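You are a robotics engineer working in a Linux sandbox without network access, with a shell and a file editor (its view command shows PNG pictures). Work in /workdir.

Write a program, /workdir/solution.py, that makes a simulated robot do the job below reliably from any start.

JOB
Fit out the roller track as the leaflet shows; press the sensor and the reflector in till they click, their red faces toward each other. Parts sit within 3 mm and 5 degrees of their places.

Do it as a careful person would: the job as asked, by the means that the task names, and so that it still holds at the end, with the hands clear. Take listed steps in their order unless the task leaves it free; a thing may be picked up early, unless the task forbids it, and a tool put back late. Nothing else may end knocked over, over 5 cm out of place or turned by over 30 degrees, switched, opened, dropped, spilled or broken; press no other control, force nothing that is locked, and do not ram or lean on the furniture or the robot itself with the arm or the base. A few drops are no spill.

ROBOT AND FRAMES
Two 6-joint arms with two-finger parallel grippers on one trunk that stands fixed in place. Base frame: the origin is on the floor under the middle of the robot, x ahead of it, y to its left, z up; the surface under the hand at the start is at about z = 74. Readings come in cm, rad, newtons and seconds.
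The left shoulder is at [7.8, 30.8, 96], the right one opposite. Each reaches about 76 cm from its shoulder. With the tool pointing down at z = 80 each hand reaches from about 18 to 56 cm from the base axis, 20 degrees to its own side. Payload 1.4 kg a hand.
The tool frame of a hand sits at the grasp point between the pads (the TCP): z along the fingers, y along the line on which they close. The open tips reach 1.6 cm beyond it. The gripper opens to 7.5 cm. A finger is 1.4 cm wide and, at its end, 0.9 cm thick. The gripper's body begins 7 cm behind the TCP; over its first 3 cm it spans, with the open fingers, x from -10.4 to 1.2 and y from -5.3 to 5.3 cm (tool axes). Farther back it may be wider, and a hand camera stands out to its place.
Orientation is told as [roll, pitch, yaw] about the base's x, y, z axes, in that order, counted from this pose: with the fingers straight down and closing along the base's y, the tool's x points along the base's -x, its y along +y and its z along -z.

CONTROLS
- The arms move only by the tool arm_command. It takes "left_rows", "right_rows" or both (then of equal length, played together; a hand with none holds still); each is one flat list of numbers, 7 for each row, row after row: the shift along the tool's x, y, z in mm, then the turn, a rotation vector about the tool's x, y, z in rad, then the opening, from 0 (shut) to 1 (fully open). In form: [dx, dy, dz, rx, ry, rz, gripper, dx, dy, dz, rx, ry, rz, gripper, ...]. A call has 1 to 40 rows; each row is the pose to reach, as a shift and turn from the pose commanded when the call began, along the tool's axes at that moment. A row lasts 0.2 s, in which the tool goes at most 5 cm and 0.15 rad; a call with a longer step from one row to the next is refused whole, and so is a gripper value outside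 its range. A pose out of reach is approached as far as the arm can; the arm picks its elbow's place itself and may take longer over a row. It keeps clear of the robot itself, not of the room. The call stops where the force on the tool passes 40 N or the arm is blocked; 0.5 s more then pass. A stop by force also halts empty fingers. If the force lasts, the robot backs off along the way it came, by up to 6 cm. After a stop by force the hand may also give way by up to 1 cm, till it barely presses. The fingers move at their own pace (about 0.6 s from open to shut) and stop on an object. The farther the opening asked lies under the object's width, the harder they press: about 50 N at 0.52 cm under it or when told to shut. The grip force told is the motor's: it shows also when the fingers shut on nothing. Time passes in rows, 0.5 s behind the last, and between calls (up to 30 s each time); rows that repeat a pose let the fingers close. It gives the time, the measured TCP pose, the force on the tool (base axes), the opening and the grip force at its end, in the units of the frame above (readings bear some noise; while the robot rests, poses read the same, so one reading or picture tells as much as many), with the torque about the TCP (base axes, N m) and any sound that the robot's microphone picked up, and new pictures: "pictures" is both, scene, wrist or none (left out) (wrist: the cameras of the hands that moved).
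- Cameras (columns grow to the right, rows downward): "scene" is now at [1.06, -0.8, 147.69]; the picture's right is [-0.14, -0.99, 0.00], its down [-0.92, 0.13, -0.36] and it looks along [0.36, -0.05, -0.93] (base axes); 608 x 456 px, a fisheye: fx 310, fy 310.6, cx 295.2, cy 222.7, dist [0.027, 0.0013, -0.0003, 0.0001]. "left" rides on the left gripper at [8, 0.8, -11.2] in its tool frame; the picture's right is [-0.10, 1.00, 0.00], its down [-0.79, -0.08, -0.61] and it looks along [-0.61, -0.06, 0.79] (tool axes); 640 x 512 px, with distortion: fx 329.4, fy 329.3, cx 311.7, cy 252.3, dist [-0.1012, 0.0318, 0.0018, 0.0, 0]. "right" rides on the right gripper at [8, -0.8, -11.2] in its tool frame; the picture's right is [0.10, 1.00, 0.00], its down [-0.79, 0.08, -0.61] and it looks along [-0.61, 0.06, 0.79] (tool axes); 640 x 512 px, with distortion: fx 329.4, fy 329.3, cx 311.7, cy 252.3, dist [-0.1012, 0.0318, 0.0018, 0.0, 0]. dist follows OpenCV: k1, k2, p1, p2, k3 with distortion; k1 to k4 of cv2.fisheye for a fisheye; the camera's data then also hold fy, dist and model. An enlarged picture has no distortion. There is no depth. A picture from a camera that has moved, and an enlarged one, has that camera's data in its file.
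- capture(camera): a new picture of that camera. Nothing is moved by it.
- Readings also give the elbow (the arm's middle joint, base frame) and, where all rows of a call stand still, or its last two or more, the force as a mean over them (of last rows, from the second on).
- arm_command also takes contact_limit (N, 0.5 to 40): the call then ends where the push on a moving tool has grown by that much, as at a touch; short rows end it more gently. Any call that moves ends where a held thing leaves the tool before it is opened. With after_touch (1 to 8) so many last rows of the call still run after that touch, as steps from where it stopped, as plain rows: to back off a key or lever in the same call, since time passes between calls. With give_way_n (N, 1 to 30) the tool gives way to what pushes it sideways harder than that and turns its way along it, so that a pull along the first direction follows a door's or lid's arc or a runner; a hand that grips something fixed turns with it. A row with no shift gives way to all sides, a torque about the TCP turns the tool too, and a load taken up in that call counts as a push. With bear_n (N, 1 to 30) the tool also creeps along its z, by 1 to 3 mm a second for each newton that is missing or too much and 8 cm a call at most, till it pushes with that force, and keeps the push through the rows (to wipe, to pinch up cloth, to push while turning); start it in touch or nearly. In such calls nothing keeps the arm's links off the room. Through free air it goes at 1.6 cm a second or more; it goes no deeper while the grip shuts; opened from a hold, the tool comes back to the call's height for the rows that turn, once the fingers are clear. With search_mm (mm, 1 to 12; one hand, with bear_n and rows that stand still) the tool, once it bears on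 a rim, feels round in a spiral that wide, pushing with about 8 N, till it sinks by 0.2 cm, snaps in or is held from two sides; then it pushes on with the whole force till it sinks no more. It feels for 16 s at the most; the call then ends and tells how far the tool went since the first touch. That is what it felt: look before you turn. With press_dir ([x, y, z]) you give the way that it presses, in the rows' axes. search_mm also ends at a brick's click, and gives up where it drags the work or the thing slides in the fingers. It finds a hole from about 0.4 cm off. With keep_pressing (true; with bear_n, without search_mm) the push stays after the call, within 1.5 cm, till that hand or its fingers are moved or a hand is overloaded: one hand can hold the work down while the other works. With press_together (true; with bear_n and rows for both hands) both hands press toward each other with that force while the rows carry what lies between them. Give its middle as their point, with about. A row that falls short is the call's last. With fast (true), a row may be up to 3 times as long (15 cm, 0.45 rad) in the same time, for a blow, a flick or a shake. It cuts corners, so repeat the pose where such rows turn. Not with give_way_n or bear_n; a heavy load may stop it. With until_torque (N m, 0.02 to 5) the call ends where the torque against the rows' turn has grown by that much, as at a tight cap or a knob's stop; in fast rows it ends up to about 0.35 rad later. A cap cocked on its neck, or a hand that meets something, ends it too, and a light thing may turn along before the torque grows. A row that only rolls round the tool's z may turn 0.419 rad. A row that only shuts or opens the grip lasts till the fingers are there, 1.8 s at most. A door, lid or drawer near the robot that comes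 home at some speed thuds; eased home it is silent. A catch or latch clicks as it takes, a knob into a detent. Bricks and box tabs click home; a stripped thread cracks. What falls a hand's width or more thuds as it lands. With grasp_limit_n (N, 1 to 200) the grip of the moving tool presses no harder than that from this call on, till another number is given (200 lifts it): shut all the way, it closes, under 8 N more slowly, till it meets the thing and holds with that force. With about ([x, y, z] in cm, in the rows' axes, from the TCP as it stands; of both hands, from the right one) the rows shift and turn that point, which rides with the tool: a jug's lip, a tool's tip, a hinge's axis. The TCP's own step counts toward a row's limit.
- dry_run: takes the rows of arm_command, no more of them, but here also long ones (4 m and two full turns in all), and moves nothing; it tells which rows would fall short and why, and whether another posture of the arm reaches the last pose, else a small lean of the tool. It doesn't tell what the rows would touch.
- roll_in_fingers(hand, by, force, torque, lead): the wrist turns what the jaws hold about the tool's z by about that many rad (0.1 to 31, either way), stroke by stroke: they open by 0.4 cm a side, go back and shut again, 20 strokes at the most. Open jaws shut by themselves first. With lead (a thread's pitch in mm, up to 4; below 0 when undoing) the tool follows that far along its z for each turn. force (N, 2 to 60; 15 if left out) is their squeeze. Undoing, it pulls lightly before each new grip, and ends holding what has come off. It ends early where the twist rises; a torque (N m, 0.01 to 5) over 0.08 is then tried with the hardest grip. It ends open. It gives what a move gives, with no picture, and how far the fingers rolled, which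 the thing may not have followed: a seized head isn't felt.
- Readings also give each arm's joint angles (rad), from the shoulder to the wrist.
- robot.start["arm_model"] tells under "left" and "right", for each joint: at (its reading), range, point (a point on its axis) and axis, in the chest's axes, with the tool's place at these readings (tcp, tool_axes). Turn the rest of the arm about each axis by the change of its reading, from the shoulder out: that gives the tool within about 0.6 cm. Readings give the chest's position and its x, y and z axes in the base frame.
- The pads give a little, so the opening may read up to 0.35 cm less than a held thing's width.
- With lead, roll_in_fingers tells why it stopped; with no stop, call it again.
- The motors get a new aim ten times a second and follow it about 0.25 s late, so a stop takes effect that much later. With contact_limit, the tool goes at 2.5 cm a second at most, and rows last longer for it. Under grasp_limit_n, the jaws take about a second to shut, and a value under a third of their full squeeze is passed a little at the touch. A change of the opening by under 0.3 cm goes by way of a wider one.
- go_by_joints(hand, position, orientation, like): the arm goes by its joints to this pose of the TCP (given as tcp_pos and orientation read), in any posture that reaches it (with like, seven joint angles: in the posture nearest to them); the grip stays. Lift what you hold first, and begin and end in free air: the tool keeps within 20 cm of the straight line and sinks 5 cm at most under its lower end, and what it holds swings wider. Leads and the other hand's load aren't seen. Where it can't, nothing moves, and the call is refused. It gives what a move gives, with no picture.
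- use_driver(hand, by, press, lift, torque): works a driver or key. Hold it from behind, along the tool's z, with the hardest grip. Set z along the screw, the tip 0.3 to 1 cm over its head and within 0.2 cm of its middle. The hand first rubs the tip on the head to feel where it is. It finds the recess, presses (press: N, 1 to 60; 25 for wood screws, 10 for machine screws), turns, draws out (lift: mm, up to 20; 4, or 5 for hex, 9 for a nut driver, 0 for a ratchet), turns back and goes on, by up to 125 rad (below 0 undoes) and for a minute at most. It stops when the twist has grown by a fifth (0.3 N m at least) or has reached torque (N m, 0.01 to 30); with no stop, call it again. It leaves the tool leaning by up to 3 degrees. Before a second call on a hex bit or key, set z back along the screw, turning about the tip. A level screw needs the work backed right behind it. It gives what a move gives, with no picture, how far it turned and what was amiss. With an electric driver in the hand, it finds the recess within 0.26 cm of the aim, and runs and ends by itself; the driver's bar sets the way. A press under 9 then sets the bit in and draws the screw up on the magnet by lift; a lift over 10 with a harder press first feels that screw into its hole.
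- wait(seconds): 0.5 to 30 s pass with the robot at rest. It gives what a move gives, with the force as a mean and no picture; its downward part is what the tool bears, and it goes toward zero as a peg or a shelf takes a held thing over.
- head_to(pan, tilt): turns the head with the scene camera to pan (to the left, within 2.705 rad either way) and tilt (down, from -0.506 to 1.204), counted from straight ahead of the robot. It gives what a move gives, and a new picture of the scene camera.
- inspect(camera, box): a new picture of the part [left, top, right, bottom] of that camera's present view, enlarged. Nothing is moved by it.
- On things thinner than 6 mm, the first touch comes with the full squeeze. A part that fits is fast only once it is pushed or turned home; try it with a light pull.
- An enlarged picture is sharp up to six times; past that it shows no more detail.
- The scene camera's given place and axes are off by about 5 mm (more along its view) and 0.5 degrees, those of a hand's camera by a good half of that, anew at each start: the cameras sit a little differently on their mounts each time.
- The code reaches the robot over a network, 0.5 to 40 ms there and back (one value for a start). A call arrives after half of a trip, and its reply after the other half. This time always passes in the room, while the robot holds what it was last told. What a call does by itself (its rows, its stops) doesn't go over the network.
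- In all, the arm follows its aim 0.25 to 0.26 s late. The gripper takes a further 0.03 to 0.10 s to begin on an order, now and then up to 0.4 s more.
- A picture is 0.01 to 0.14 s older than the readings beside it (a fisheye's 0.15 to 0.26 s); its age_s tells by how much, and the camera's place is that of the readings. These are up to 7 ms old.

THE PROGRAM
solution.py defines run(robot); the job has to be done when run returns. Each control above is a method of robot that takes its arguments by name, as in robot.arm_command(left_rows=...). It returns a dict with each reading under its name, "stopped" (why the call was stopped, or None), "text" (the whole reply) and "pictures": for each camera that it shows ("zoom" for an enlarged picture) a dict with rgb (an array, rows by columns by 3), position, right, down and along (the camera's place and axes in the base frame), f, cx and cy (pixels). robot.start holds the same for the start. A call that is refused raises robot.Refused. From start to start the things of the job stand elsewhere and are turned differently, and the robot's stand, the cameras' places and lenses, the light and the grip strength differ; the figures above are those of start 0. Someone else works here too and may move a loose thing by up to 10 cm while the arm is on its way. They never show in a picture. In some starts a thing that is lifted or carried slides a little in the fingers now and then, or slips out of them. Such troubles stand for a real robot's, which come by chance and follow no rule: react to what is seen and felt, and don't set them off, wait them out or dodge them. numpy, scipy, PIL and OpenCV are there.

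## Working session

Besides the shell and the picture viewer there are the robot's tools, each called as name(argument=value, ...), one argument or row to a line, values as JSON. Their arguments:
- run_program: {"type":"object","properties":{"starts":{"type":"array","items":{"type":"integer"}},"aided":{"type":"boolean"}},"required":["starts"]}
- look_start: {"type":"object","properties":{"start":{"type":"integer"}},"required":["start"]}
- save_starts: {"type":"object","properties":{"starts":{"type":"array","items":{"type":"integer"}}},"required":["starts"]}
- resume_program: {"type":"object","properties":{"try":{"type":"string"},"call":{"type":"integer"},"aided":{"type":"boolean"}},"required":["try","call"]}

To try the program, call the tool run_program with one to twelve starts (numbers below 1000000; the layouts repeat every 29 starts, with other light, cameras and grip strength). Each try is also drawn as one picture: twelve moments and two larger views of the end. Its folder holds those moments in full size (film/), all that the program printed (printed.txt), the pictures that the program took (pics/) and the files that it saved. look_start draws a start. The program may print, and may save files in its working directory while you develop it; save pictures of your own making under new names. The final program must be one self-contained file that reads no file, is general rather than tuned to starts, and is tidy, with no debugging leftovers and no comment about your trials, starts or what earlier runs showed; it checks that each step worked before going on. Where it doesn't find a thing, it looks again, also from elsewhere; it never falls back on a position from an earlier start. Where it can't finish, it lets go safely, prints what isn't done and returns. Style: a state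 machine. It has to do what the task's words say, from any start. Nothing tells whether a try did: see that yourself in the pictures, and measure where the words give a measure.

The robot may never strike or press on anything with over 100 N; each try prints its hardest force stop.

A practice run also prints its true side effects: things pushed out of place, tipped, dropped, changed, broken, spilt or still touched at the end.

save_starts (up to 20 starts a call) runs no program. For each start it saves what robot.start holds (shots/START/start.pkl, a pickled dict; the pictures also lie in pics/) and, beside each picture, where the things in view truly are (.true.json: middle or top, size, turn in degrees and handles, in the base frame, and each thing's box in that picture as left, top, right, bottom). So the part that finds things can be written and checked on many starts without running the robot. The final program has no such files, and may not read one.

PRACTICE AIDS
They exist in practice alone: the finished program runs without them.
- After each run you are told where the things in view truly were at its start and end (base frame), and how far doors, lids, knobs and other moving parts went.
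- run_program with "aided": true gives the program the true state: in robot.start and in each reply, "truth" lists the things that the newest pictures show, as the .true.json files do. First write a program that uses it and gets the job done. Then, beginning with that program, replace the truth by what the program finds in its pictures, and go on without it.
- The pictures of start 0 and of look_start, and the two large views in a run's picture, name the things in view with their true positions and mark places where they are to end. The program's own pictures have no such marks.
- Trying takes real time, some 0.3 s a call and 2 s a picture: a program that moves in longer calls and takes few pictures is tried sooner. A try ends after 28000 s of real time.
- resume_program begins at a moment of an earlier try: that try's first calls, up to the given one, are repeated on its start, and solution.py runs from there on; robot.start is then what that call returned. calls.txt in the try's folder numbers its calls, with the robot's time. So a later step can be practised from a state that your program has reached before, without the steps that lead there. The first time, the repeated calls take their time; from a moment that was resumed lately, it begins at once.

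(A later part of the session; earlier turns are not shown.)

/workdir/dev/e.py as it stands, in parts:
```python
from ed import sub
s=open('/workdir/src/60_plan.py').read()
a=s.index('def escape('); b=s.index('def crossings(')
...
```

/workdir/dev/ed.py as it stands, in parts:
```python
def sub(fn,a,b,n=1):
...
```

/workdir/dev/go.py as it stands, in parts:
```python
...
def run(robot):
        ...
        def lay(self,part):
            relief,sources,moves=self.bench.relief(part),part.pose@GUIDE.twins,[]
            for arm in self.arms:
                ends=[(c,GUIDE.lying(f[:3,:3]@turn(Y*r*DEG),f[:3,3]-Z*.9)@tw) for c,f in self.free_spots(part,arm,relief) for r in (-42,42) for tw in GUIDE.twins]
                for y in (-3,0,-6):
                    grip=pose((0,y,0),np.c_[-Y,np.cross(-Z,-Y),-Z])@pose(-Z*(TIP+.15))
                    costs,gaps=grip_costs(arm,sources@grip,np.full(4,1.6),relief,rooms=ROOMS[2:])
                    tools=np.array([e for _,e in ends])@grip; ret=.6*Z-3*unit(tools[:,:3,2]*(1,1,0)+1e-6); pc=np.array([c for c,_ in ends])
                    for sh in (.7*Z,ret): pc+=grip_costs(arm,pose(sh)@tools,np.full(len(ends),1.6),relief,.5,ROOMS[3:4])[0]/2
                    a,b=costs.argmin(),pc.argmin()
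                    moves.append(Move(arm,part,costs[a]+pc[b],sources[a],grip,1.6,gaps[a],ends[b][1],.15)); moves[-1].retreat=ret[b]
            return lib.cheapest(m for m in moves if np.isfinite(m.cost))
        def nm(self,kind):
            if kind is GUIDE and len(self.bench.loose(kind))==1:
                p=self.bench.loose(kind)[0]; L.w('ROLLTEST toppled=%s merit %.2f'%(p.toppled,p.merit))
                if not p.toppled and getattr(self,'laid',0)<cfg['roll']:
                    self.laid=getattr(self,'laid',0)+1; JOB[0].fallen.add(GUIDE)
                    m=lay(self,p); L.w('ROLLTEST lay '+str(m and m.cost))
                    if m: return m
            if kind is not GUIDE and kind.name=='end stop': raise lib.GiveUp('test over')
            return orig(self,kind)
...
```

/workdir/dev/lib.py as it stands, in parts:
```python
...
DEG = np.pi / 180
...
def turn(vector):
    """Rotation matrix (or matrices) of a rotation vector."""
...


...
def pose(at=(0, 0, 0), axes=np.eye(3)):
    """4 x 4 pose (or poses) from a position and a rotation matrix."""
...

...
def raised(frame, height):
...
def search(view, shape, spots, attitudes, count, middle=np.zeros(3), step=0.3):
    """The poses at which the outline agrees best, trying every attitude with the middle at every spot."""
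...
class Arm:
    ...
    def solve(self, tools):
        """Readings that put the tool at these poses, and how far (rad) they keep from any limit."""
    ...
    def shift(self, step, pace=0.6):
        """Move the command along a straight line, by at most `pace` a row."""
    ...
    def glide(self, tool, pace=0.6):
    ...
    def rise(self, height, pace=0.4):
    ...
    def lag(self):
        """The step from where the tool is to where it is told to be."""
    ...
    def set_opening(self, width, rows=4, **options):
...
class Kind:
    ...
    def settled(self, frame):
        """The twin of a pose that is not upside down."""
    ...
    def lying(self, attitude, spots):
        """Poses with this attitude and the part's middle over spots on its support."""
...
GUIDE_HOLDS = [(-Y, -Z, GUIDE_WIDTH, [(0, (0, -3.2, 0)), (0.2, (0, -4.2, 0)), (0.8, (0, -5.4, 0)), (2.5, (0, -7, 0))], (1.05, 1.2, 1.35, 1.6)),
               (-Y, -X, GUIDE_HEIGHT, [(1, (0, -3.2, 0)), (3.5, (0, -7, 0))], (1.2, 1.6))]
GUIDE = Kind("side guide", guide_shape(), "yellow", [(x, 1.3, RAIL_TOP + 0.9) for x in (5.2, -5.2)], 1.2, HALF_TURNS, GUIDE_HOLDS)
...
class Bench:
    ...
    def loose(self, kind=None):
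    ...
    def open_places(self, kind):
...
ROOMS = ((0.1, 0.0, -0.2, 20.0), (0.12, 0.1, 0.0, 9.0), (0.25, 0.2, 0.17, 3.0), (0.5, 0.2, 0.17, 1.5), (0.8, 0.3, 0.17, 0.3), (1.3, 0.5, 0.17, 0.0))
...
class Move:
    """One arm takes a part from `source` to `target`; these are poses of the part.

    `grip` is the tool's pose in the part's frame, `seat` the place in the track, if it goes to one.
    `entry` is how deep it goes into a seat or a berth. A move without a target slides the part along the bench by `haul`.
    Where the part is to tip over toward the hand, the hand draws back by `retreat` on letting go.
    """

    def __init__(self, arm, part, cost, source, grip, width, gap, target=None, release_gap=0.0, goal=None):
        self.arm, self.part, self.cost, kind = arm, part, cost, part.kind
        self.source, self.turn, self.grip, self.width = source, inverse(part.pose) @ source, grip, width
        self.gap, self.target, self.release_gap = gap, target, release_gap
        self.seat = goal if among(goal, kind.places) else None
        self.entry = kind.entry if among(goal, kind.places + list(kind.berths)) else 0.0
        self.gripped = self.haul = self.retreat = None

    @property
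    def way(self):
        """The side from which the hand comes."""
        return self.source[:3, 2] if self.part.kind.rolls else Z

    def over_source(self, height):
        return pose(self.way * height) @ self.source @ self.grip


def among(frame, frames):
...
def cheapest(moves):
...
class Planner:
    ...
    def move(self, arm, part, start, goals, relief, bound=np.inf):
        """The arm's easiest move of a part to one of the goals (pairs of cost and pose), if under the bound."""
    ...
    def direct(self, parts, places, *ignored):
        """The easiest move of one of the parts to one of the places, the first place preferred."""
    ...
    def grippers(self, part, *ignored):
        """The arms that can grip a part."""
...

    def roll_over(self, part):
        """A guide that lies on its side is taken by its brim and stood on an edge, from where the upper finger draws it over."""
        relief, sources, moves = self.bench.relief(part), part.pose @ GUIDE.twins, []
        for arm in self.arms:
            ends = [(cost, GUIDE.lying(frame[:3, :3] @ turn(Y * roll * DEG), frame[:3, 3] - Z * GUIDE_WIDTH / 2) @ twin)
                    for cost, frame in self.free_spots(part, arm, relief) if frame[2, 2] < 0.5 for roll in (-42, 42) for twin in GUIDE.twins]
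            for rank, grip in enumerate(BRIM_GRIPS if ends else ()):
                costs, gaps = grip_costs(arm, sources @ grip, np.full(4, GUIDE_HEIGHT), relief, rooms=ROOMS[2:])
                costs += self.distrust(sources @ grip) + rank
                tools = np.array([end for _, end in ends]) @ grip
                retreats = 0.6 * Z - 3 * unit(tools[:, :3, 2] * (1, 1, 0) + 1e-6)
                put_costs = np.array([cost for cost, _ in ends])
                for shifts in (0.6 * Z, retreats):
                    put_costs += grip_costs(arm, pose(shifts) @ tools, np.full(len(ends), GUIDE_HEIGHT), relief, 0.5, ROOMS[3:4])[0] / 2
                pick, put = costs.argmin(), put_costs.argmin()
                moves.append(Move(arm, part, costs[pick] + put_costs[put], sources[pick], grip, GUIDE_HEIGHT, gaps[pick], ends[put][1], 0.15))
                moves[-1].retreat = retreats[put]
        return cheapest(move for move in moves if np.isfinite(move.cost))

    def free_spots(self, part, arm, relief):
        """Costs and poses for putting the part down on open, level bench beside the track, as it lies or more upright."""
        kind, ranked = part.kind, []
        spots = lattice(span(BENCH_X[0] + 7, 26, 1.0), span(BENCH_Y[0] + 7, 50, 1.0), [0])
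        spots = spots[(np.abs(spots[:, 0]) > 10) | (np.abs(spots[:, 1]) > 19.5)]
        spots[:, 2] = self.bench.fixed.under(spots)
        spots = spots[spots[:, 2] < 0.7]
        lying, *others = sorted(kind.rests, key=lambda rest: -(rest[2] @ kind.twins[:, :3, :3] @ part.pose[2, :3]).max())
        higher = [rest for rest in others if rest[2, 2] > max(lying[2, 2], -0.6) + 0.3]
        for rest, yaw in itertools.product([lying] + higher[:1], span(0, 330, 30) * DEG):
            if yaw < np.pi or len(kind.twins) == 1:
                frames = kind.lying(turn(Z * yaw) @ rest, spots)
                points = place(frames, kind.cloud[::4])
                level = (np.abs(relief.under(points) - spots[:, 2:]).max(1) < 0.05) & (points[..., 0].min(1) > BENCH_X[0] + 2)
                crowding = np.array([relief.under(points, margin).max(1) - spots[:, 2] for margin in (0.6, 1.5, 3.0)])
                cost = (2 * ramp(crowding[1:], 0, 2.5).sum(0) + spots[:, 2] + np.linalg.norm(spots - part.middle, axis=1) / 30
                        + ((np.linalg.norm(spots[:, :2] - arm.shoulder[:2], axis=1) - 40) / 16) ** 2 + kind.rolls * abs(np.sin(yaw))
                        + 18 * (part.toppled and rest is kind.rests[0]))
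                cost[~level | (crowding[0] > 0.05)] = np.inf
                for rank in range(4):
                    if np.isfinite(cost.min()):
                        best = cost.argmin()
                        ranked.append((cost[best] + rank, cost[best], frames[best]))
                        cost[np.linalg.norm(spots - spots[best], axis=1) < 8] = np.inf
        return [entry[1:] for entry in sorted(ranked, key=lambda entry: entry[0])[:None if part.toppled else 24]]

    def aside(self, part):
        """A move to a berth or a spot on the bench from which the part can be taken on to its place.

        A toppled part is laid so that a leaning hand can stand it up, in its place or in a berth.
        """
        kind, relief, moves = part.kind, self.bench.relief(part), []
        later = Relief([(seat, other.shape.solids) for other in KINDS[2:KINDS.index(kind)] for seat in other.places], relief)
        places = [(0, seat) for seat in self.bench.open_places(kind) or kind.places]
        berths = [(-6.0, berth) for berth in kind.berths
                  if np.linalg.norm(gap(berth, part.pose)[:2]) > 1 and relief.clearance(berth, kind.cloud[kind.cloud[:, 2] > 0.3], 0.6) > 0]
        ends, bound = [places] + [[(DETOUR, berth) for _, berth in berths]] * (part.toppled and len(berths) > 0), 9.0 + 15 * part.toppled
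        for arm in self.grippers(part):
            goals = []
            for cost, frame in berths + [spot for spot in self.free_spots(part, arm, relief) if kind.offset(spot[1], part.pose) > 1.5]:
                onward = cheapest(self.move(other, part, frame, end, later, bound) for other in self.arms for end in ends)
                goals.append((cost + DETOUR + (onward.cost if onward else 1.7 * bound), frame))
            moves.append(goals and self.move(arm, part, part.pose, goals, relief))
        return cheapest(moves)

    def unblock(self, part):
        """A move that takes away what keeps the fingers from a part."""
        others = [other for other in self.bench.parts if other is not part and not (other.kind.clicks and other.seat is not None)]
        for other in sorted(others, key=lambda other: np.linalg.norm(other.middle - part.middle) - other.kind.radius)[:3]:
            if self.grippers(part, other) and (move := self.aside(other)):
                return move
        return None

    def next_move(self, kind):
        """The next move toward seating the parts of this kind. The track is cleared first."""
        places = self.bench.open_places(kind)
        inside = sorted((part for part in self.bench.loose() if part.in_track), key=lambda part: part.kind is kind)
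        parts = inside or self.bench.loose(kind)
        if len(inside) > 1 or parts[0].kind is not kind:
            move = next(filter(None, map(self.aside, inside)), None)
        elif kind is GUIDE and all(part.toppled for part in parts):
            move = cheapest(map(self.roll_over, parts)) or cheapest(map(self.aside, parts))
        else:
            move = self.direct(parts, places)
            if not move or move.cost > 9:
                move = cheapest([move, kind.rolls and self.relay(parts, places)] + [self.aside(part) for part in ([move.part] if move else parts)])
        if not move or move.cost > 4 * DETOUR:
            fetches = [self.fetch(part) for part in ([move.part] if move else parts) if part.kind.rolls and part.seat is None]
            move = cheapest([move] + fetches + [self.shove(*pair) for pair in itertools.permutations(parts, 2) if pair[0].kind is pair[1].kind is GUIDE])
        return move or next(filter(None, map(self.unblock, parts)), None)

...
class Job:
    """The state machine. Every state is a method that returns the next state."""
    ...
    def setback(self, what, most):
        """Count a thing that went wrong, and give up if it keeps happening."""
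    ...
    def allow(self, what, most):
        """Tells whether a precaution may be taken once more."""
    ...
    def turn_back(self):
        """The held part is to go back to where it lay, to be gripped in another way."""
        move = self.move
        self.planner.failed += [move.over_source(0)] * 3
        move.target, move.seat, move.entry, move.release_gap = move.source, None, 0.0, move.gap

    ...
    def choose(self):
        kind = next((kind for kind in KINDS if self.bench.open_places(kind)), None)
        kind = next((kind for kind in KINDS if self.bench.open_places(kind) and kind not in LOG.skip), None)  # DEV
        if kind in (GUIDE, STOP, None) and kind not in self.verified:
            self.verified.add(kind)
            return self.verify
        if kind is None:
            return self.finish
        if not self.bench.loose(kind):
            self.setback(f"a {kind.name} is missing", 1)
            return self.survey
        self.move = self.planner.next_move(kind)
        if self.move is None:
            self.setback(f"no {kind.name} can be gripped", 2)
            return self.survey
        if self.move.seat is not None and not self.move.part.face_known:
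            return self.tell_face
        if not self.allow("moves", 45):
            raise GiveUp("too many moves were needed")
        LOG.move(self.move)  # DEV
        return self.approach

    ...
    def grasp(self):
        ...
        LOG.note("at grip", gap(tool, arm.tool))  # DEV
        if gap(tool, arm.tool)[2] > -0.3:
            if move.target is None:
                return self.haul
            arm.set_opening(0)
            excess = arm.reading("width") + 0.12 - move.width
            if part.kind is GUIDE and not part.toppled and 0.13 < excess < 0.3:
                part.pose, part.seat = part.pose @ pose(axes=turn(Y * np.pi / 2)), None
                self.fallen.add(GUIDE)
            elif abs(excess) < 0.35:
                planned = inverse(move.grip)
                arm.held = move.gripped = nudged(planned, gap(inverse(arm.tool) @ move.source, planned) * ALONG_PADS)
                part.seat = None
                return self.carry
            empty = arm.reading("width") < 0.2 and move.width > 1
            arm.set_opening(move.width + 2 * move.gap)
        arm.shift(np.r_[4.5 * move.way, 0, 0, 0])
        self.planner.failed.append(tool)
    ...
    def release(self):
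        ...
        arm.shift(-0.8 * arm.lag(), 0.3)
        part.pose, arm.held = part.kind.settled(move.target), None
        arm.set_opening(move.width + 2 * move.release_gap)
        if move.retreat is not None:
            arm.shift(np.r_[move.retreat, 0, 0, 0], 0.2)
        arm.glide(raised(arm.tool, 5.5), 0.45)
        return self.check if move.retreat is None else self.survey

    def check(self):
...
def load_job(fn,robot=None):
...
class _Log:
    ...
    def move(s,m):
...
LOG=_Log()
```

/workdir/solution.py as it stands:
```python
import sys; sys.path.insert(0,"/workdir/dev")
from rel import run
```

resume_program(
  try="runs/054_start369",
  call=114,
)

```text
start 369: the program ran to its end; ended at 786 s after 309 calls; force stops 0; side effects: none; picture: runs/057_start369/film.png
truly, at the start (base frame, cm): steel roller middle [63.4, 26.9, 75.1], turned 86.0 degrees; steel roller middle [41.3, 43.0, 75.6], turned 171.0 degrees; brake roller middle [53.3, 22.6, 75.7], turned -17.0 degrees; steel roller middle [51.5, 46.2, 75.1], turned 86.0 degrees; steel roller middle [52.9, 39.2, 75.7], turned -90.0 degrees; brake roller middle [33.0, 16.7, 75.1], turned -2.0 degrees; steel roller middle [52.9, 34.4, 75.7], turned -90.0 degrees; side guide middle [57.4, -28.7, 74.9], turned 2.0 degrees; side guide middle [47.4, -34.2, 74.9], turned -3.0 degrees; end stop middle [54.7, -39.8, 77.6], turned -90.0 degrees; light sensor middle [43.0, -46.6, 76.1], turned 18.0 degrees; reflector middle [71.4, -36.9, 76.4], turned 111.0 degrees; blanking block middle [28.5, -65.0, 75.7], turned -90.0 degrees; solenoid valve middle [18.5, -65.0, 76.3], turned -90.0 degrees; solenoid valve middle [38.5, -69.0, 76.3], turned -90.0 degrees; solenoid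 valve middle [28.5, -73.0, 76.3], turned -90.0 degrees
truly, at the end (base frame, cm): steel roller middle [63.4, 26.9, 75.1], turned 86.0 degrees; steel roller middle [41.3, 43.0, 75.6], turned 171.0 degrees; brake roller middle [53.3, 22.6, 75.7], turned -17.0 degrees; steel roller middle [51.5, 46.2, 75.1], turned 86.0 degrees; steel roller middle [52.9, 39.2, 75.7], turned -90.0 degrees; brake roller middle [33.0, 16.7, 75.1], turned -2.0 degrees; steel roller middle [52.9, 34.4, 75.7], turned -90.0 degrees; side guide middle [49.9, 0.1, 80.4], turned 90.0 degrees; side guide middle [43.6, -28.3, 74.8], turned -29.0 degrees; end stop middle [54.7, -39.8, 77.6], turned -90.0 degrees; light sensor middle [43.0, -46.6, 76.1], turned 18.0 degrees; leaflet middle [69.0, -3.2, 87.3], turned -90.0 degrees; blanking block middle [28.5, -65.0, 75.7], turned -90.0 degrees; pallet box middle [40.5, 55.6, 75.8], turned -90.0 degrees; solenoid valve middle [18.5, -65.0, 76.3], turned -90.0 degrees; pallet box middle [40.5, 60.8, 75.8], turned -90.0 degrees
lay  L z -0.10 0.12 -> UPRIGHT 1.47
lay  L z -0.09 -0.14 -> SIDE 1.67
roll A35 z -0.04 -0.04 -> SIDE 1.69
roll D42 z -0.09 -0.09 -> SIDE 1.7
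roll A42 z 0.07 0.18 -> SIDE 1.7
roll D50 z -0.08 -0.08 -> SIDE 1.69
roll A35 z -0.13 0.12 -> SIDE 1.69
roll D35 z -0.15 -0.15 -> SIDE 1.67
roll A30 z -0.01 0.06 -> SIDE 1.71
roll D42 z -0.08 -0.08 -> SIDE 1.68
249.98715543746948
```

```bash
cd /workdir/dev && python - <<'E'
import re
from ed import sub
p='/workdir/src/60_plan.py'; s=open(p).read()
s=re.sub(r'BRIM_GRIPS = .*\n','''# A guide that lies on its side is stood on the rollers on one edge, past its point of balance, with the held end overhanging.
TIPPING = [GUIDE.lying(turn(Y * roll * DEG), np.array([0, y, 5.5])) for roll in (30, -30) for y in (-7.3, 7.3)]
''',s)
a=s.index('    def roll_over('); b=s.index('    def free_spots(')
s=s[:a]+s[b:]
open(p,'w').write(s)
sub('plan','''    Where the part is to tip over toward the hand, the hand draws back by `retreat` on letting go.
''','')
sub('plan','self.gripped = self.haul = self.retreat = None','self.tips = among(goal, TIPPING)\n        self.gripped = self.haul = None')
sub('plan','move = cheapest(map(self.roll_over, parts)) or cheapest(map(self.aside, parts))','move = self.direct(parts, TIPPING) or cheapest(map(self.aside, parts))')
sub('plan','''places = [(0, seat) for seat in self.bench.open_places(kind) or kind.places]''','''places = [(0, seat) for seat in TIPPING * (kind is GUIDE and part.toppled) or self.bench.open_places(kind) or kind.places]''')
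sub('plan','''        others = [other for other in self.bench.parts if other is not part and not (other.kind.clicks and other.seat is not None)]
''','''        locked_in = not self.grippers(part)
        others = [other for other in self.bench.parts if other is not part and (other.seat is None or locked_in and not other.kind.clicks)]
''')
sub('bench','[(1, (0, -3.2, 0)), (3.5, (0, -7, 0))], (1.2, 1.6))]','[(1, (0, -3.2, 0)), (2, (0, 11, 0)), (4, (0, -11, 0))], (1.15, 1.35, 1.6))]')
sub('job','''        arm.set_opening(move.width + 2 * move.release_gap)
        if move.retreat is not None:
            arm.shift(np.r_[move.retreat, 0, 0, 0], 0.2)
        arm.glide(raised(arm.tool, 5.5), 0.45)
        return self.check if move.retreat is None else self.survey
''','''        arm.set_opening(move.width + 2 * max(move.release_gap, 1.4 * move.tips))
        if move.tips:
            self.fallen.add(GUIDE)
            arm.glide(arm.tool @ pose(-3 * Z), 0.4)
        arm.glide(raised(arm.tool, 5.5), 0.45)
        return self.survey if move.tips else self.check
''')
sub('job','''        move.target, move.seat, move.entry, move.release_gap = move.source, None, 0.0, move.gap''','''        move.target, move.seat, move.entry, move.tips, move.release_gap = move.source, None, 0.0, False, move.gap''')
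sub('job','''        if not self.allow("moves", 45):''','''        if self.move.part.kind is GUIDE and self.move.part.toppled:
            self.setback("a side guide lies on its side", 5)
        if not self.allow("moves", 45):''')
sub('job','''                self.fallen.add(GUIDE)
            elif abs(excess)''','''            elif abs(excess)''')
s=open('go.py').read()
s=s.replace("moves[-1].retreat=ret[b]","moves[-1].ret=ret[b]")
s=s.replace("if not p.toppled and getattr(self,'laid',0)<cfg['roll']:","self.was=getattr(self,'was',0) or p.toppled\n                if not self.was and getattr(self,'laid',0)<cfg['roll']:")
s=s.replace("        JOB=[];","""        rel=lib.Job.release
        def release(self):
            m=self.move; arm=m.arm
            if not hasattr(m,'ret'): return rel(self)
            arm.shift(-0.8*arm.lag(),0.3); arm.held=None; m.part.pose=GUIDE.settled(m.target); arm.set_opening(1.9); arm.shift(np.r_[m.ret,0,0,0],.2); arm.rise(5.5); return self.survey
        lib.Job.release=release
        JOB=[];""")
open('go.py','w').write(s)
E
cd .. && python build.py && cd dev && cat > side_t.py <<'E'
from tk import *
import lib
lib.LOG.w=print
job,name=load_job('/workdir/runs/053_start369/dbg/s0466_choose.pkl')
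p=job.bench.loose(GUIDE)[0]
print(p.toppled,len(GUIDE.grips))
t=time.time(); m=job.planner.next_move(GUIDE); print(time.time()-t); lib.LOG.move(m); print(m.tips)
print((m.target@m.grip).round(2), m.arm.solve(m.target@m.grip))
side=GUIDE.rests[1]
for at,yaw in (((1.6,-27.6,0),90),((9,-29,0),80),((0,-27,0),120),((11.4,-10,0),0),((0,2,5.57),5),((-11,-5,0),0),((1.6,21,0),90),((17,-28,0),100)):
    p.pose=GUIDE.lying(turn(Z*yaw*DEG)@side,np.array(at,float))
    t=time.time(); m=job.planner.next_move(GUIDE); print(at,yaw,'%.1f s'%(time.time()-t),m and m.tips); m and lib.LOG.move(m)
E
timeout 200 python side_t.py
```

```text
True 418
0.15776896476745605
  MOVE side guide right from [2.6 -24.5 0.8] to [-0.0 -7.3 6.7] ASIDE cost 11.8 tilt 30/64 spin 0 pad [1.4 -11.8] depth 0.00 gap 1.30/0.80
True
[[  0.43  -0.5    0.75  -1.2 ]
 [ -0.87   0.     0.5  -19.1 ]
 [ -0.25  -0.87  -0.43   7.37]
 [  0.     0.     0.     1.  ]] (array([ 0.24,  0.6 ,  2.74, -1.27,  1.27, -1.5 ]), array(0.09))
(1.6, -27.6, 0) 90 0.1 s True
  MOVE side guide right from [1.6 -27.6 0.8] to [-0.0 7.3 6.7] ASIDE cost 11.0 tilt 22/62 spin 0 pad [1.5 10.4] depth 0.00 gap 1.30/0.25
(9, -29, 0) 80 0.1 s True
  MOVE side guide right from [9.0 -29.0 0.8] to [-0.0 -7.3 6.7] ASIDE cost 11.0 tilt 30/64 spin 0 pad [1.2 -11.7] depth 0.00 gap 1.30/0.80
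(0, -27, 0) 120 0.1 s True
  MOVE side guide right from [0.0 -27.0 0.8] to [-0.0 7.3 6.7] ASIDE cost 10.9 tilt 22/62 spin 0 pad [1.5 10.4] depth 0.00 gap 0.80/0.25
(11.4, -10, 0) 0 0.1 s True
  MOVE side guide right from [11.4 -10.0 0.8] to [-0.0 7.3 6.7] ASIDE cost 5.5 tilt 7/60 spin 0 pad [1.3 10.8] depth 0.00 gap 1.30/1.30
(0, 2, 5.57) 5 0.1 s True
  MOVE side guide right from [0.0 2.0 6.4] to [-0.0 7.3 6.7] ASIDE cost 5.2 tilt 7/60 spin 0 pad [1.1 10.8] depth 0.00 gap 0.80/1.30
(-11, -5, 0) 0 0.1 s True
  MOVE side guide right from [-11.0 -5.0 0.8] to [-0.0 7.3 6.7] ASIDE cost 8.4 tilt 7/60 spin 0 pad [1.1 10.8] depth 0.00 gap 0.25/1.30
(1.6, 21, 0) 90 0.1 s True
  MOVE side guide right from [1.6 21.0 0.8] to [-0.0 -7.3 6.7] ASIDE cost 15.5 tilt 22/62 spin 0 pad [1.2 11.5] depth 0.00 gap 0.25/1.30
(17, -28, 0) 100 0.1 s True
  MOVE side guide right from [17.0 -28.0 0.8] to [-0.0 -7.3 6.7] ASIDE cost 10.5 tilt 30/64 spin 0 pad [1.2 -11.7] depth 0.00 gap 1.30/0.80
```

```bash
cd /workdir/dev && python - <<'E'
from ed import sub
sub('plan','''        weight = 1.0 if kind.clicks and not among(goals[0][1], kind.places) else 0.4
''','''        weight = 1.0 if kind.clicks and not among(goals[0][1], kind.places) else 0.4
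        rooms = ROOMS[4:] if among(goals[0][1], TIPPING) else ROOMS[1:]
''')
sub('plan','relief, weight, ROOMS[1:])','relief, weight, rooms)')
E
cd .. && python build.py && cd dev && timeout 100 python side_t.py | grep MOVE; echo '{"roll":3}' > cfg.json; cd ..; python build.py go; grep -n "excess" -B3 -A8 src/70_job.py | sed -n 1,24p
```

```text
  MOVE side guide right from [2.6 -24.5 0.8] to [-0.0 -7.3 6.7] ASIDE cost 11.8 tilt 30/64 spin 0 pad [1.4 -11.8] depth 0.00 gap 1.30/0.80
  MOVE side guide right from [1.6 -27.6 0.8] to [-0.0 -7.3 6.7] ASIDE cost 12.8 tilt 30/64 spin 0 pad [1.2 -11.7] depth 0.00 gap 1.30/0.80
  MOVE side guide right from [9.0 -29.0 0.8] to [-0.0 -7.3 6.7] ASIDE cost 11.0 tilt 30/64 spin 0 pad [1.2 -11.7] depth 0.00 gap 1.30/0.80
  MOVE side guide right from [0.0 -27.0 0.8] to [-0.0 -7.3 6.7] ASIDE cost 12.2 tilt 30/64 spin 0 pad [1.2 -11.7] depth 0.00 gap 1.30/0.80
  MOVE side guide right from [11.4 -10.0 0.8] to [-0.0 7.3 6.7] ASIDE cost 5.5 tilt 7/60 spin 0 pad [1.3 10.8] depth 0.00 gap 1.30/1.30
  MOVE side guide right from [0.0 2.0 6.4] to [-0.0 7.3 6.7] ASIDE cost 5.2 tilt 7/60 spin 0 pad [1.1 10.8] depth 0.00 gap 0.80/1.30
  MOVE side guide right from [-11.0 -5.0 0.8] to [-0.0 7.3 6.7] ASIDE cost 8.4 tilt 7/60 spin 0 pad [1.1 10.8] depth 0.00 gap 0.25/1.30
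  MOVE side guide right from [1.6 21.0 0.8] to [-0.0 -7.3 6.7] ASIDE cost 15.5 tilt 22/62 spin 0 pad [1.2 11.5] depth 0.00 gap 0.25/1.30
  MOVE side guide right from [17.0 -28.0 0.8] to [-0.0 -7.3 6.7] ASIDE cost 10.5 tilt 30/64 spin 0 pad [1.2 -11.7] depth 0.00 gap 1.30/0.80
343-            if move.target is None:
344-                return self.haul
345-            arm.set_opening(0)
346:            excess = arm.reading("width") + 0.12 - move.width
347:            if part.kind is GUIDE and not part.toppled and 0.13 < excess < 0.3:
348-                part.pose, part.seat = part.pose @ pose(axes=turn(Y * np.pi / 2)), None
349:            elif abs(excess) < 0.35:
350-                planned = inverse(move.grip)
351-                arm.held = move.gripped = nudged(planned, gap(inverse(arm.tool) @ move.source, planned) * ALONG_PADS)
352-                part.seat = None
353-                return self.carry
354-            empty = arm.reading("width") < 0.2 and move.width > 1
355-            arm.set_opening(move.width + 2 * move.gap)
356-        arm.shift(np.r_[4.5 * move.way, 0, 0, 0])
357-        self.planner.failed.append(tool)
```

run_program(
  starts=[369,13],
)

```text
start 369: the program ran to its end; ended at 966 s after 545 calls; force stops 0; side effects: none; picture: runs/058_start369/film.png
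truly, at the start (base frame, cm): steel roller middle [63.4, 26.9, 75.1], turned 86.0 degrees; steel roller middle [41.3, 43.0, 75.6], turned 171.0 degrees; brake roller middle [53.3, 22.6, 75.7], turned -17.0 degrees; steel roller middle [51.5, 46.2, 75.1], turned 86.0 degrees; steel roller middle [52.9, 39.2, 75.7], turned -90.0 degrees; brake roller middle [33.0, 16.7, 75.1], turned -2.0 degrees; steel roller middle [52.9, 34.4, 75.7], turned -90.0 degrees; side guide middle [57.4, -28.7, 74.9], turned 2.0 degrees; side guide middle [47.4, -34.2, 74.9], turned -3.0 degrees; end stop middle [54.7, -39.8, 77.6], turned -90.0 degrees; light sensor middle [43.0, -46.6, 76.1], turned 18.0 degrees; reflector middle [71.4, -36.9, 76.4], turned 111.0 degrees; blanking block middle [28.5, -65.0, 75.7], turned -90.0 degrees; solenoid valve middle [18.5, -65.0, 76.3], turned -90.0 degrees; solenoid valve middle [38.5, -69.0, 76.3], turned -90.0 degrees; solenoid valve middle [28.5, -73.0, 76.3], turned -90.0 degrees
truly, at the end (base frame, cm): steel roller middle [44.8, -12.0, 78.5], turned 90.0 degrees; steel roller middle [44.6, 12.0, 78.5], turned 90.0 degrees; brake roller middle [44.7, 4.0, 78.5], turned -90.0 degrees; steel roller middle [44.7, 8.0, 78.5], turned 90.0 degrees; steel roller middle [44.8, -4.0, 78.5], turned -90.0 degrees; brake roller middle [44.8, -8.0, 78.5], turned -90.0 degrees; steel roller middle [44.8, 0.0, 78.5], turned -90.0 degrees; side guide middle [49.9, 0.1, 80.4], turned 90.0 degrees; side guide middle [39.5, 0.0, 80.4], turned 90.0 degrees; end stop middle [54.7, -39.8, 77.6], turned -90.0 degrees; light sensor middle [43.0, -46.6, 76.1], turned 18.0 degrees; reflector middle [71.4, -36.9, 76.4], turned 111.0 degrees; solenoid valve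 middle [18.5, -65.0, 76.3], turned -90.0 degrees; solenoid valve middle [18.5, -73.0, 76.3], turned -90.0 degrees; blanking block middle [28.5, -65.0, 75.7], turned -90.0 degrees; solenoid valve middle [28.5, -73.0, 76.3], turned -90.0 degrees
Setback: a side guide lies on its side.
Giving up: test over.
Not fitted: 1 x end stop, 1 x sensor, 1 x reflector.

start 13: the program ran to its end; ended at 1042 s after 576 calls; force stops 0; side effects: none; picture: runs/058_start13/film.png
truly, at the start (base frame, cm): steel roller middle [58.1, 32.4, 75.7], turned -78.0 degrees; steel roller middle [32.1, 26.6, 75.1], turned 171.0 degrees; steel roller middle [40.5, 34.4, 75.7], turned -90.0 degrees; steel roller middle [55.1, 19.4, 75.4], turned 24.0 degrees; brake roller middle [40.2, 42.9, 75.6], turned -144.0 degrees; steel roller middle [44.8, 10.6, 75.9], turned -146.0 degrees; side guide middle [51.2, -27.6, 74.9], turned -2.0 degrees; side guide middle [57.2, -33.4, 74.9], turned 2.0 degrees; end stop middle [54.7, -39.8, 77.6], turned -90.0 degrees; light sensor middle [33.8, -46.1, 76.1], turned -23.0 degrees; reflector middle [46.7, -46.2, 76.4], turned -93.0 degrees; blanking block middle [28.5, -65.0, 75.7], turned -90.0 degrees; solenoid valve middle [38.5, -69.0, 76.3], turned -90.0 degrees; solenoid valve middle [28.5, -73.0, 76.3], turned -90.0 degrees; pallet box middle [40.5, 55.6, 75.8], turned -90.0 degrees
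truly, at the end (base frame, cm): steel roller middle [44.7, 8.0, 78.5], turned -90.0 degrees; steel roller middle [44.9, -11.9, 78.5], turned 90.0 degrees; brake roller middle [44.7, -8.0, 78.5], turned -90.0 degrees; steel roller middle [44.8, 0.0, 78.5], turned -90.0 degrees; steel roller middle [44.8, 12.0, 78.5], turned 90.0 degrees; brake roller middle [44.8, 4.0, 78.5], turned -90.0 degrees; steel roller middle [44.8, -4.0, 78.5], turned -90.0 degrees; side guide middle [39.5, 0.0, 80.4], turned 90.0 degrees; side guide middle [49.9, 0.0, 80.4], turned 90.0 degrees; end stop middle [54.7, -39.8, 77.6], turned -90.0 degrees; light sensor middle [33.8, -46.1, 76.1], turned -23.0 degrees; reflector middle [46.7, -46.2, 76.4], turned -93.0 degrees; solenoid valve middle [18.5, -65.0, 76.3], turned -90.0 degrees; solenoid valve middle [18.5, -73.0, 76.3], turned -90.0 degrees; blanking block middle [28.5, -65.0, 75.7], turned -90.0 degrees; solenoid valve middle [28.5, -73.0, 76.3], turned -90.0 degrees
Giving up: test over.
Not fitted: 1 x end stop, 1 x sensor, 1 x reflector.
```

```bash
cd /workdir; for s in 369 13; do echo "#### $s"; grep -n "ROLLTEST\|MOVE side\|SETBACK\|survey.*sid\|PRECAUTION ('" runs/058_start$s/log.txt | sed -E 's/survey.*(sid [^;]*;).*/survey \1/' | cut -c1-150 | head -40; done
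```

```text
#### 369
8:  f003 survey sid [2.7 -32.9 1.0] m0.77;
497:  MOVE side guide right from [12.6 -27.5 0.9] to [5.2 1.3 6.4] cost 2.6 tilt 22/22 spin 0 pad [0.0 -5.4] depth 1.35 gap 1.30/1.30
565:ROLLTEST toppled=False merit 0.77
566:ROLLTEST lay 1.4424155921684023
567:  MOVE side guide right from [2.7 -32.9 1.0] to [1.6 -31.6 1.2] ASIDE cost 1.4 tilt 0/42 spin 0 pad [0.0 -6.0] depth 1.80 gap 1.30/0.15
622:  f142 survey sid [1.7 -32.4 1.0] m0.77;
626:ROLLTEST toppled=False merit 0.77
627:ROLLTEST lay 1.4187953917630558
628:  MOVE side guide right from [1.7 -32.4 1.0] to [1.6 -31.6 1.2] ASIDE cost 1.4 tilt 0/42 spin 0 pad [0.0 -3.0] depth 1.80 gap 1.30/0.15
681:  f153 survey sid [1.5 -30.9 0.9] m0.67;
685:ROLLTEST toppled=True merit 0.67
686:  # SETBACK a side guide lies on its side
687:  MOVE side guide right from [1.5 -30.9 0.9] to [-0.0 7.3 6.7] ASIDE cost 9.5 tilt 7/60 spin 0 pad [1.1 10.8] depth 0.00 gap 1.30/1.30
741:  f164 survey sid [-1.0 7.1 6.5] m0.72;
745:ROLLTEST toppled=False merit 0.72
746:  MOVE side guide left from [-1.0 7.1 6.5] to [-5.2 1.3 6.4] cost 1.5 tilt 6/7 spin 0 pad [0.0 -4.2] depth 1.20 gap 1.30/1.30
#### 13
8:  f003 survey sid [12.5 -32.2 0.9] m0.79;
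39:  # PRECAUTION ('new grip', <lib.Part object at 0x7ff507942a40>)
557:  MOVE side guide right from [6.5 -26.3 0.9] to [-5.2 1.3 6.4] cost 2.6 tilt 7/7 spin 0 pad [0.0 -4.2] depth 1.20 gap 1.30/1.30
622:ROLLTEST toppled=False merit 0.79
623:ROLLTEST lay 2.7155882584060387
624:  MOVE side guide right from [12.5 -32.2 0.9] to [4.6 -31.6 1.2] ASIDE cost 2.7 tilt 0/42 spin 0 pad [0.0 -6.0] depth 1.80 gap 1.30/0.15
676:  f152 survey sid [4.4 -32.4 1.0] m0.77;
680:ROLLTEST toppled=False merit 0.77
681:ROLLTEST lay 1.4884084138669416
682:  MOVE side guide right from [4.4 -32.4 1.0] to [3.6 -31.6 1.2] ASIDE cost 1.5 tilt 0/42 spin 0 pad [0.0 -6.0] depth 1.80 gap 1.30/0.15
738:  f163 survey sid [3.5 -32.4 1.0] m0.76;
742:ROLLTEST toppled=False merit 0.76
743:ROLLTEST lay 1.4504984238072147
744:  MOVE side guide right from [3.5 -32.4 1.0] to [2.6 -31.6 1.2] ASIDE cost 1.5 tilt 0/42 spin 0 pad [0.0 -6.0] depth 1.80 gap 1.30/0.15
798:  f174 survey sid [2.7 -32.4 1.0] m0.77;
802:ROLLTEST toppled=False merit 0.77
803:  MOVE side guide right from [2.7 -32.4 1.0] to [5.2 1.3 6.4] cost 2.8 tilt 22/22 spin 0 pad [0.0 -5.4] depth 1.35 gap 1.30/1.30
```

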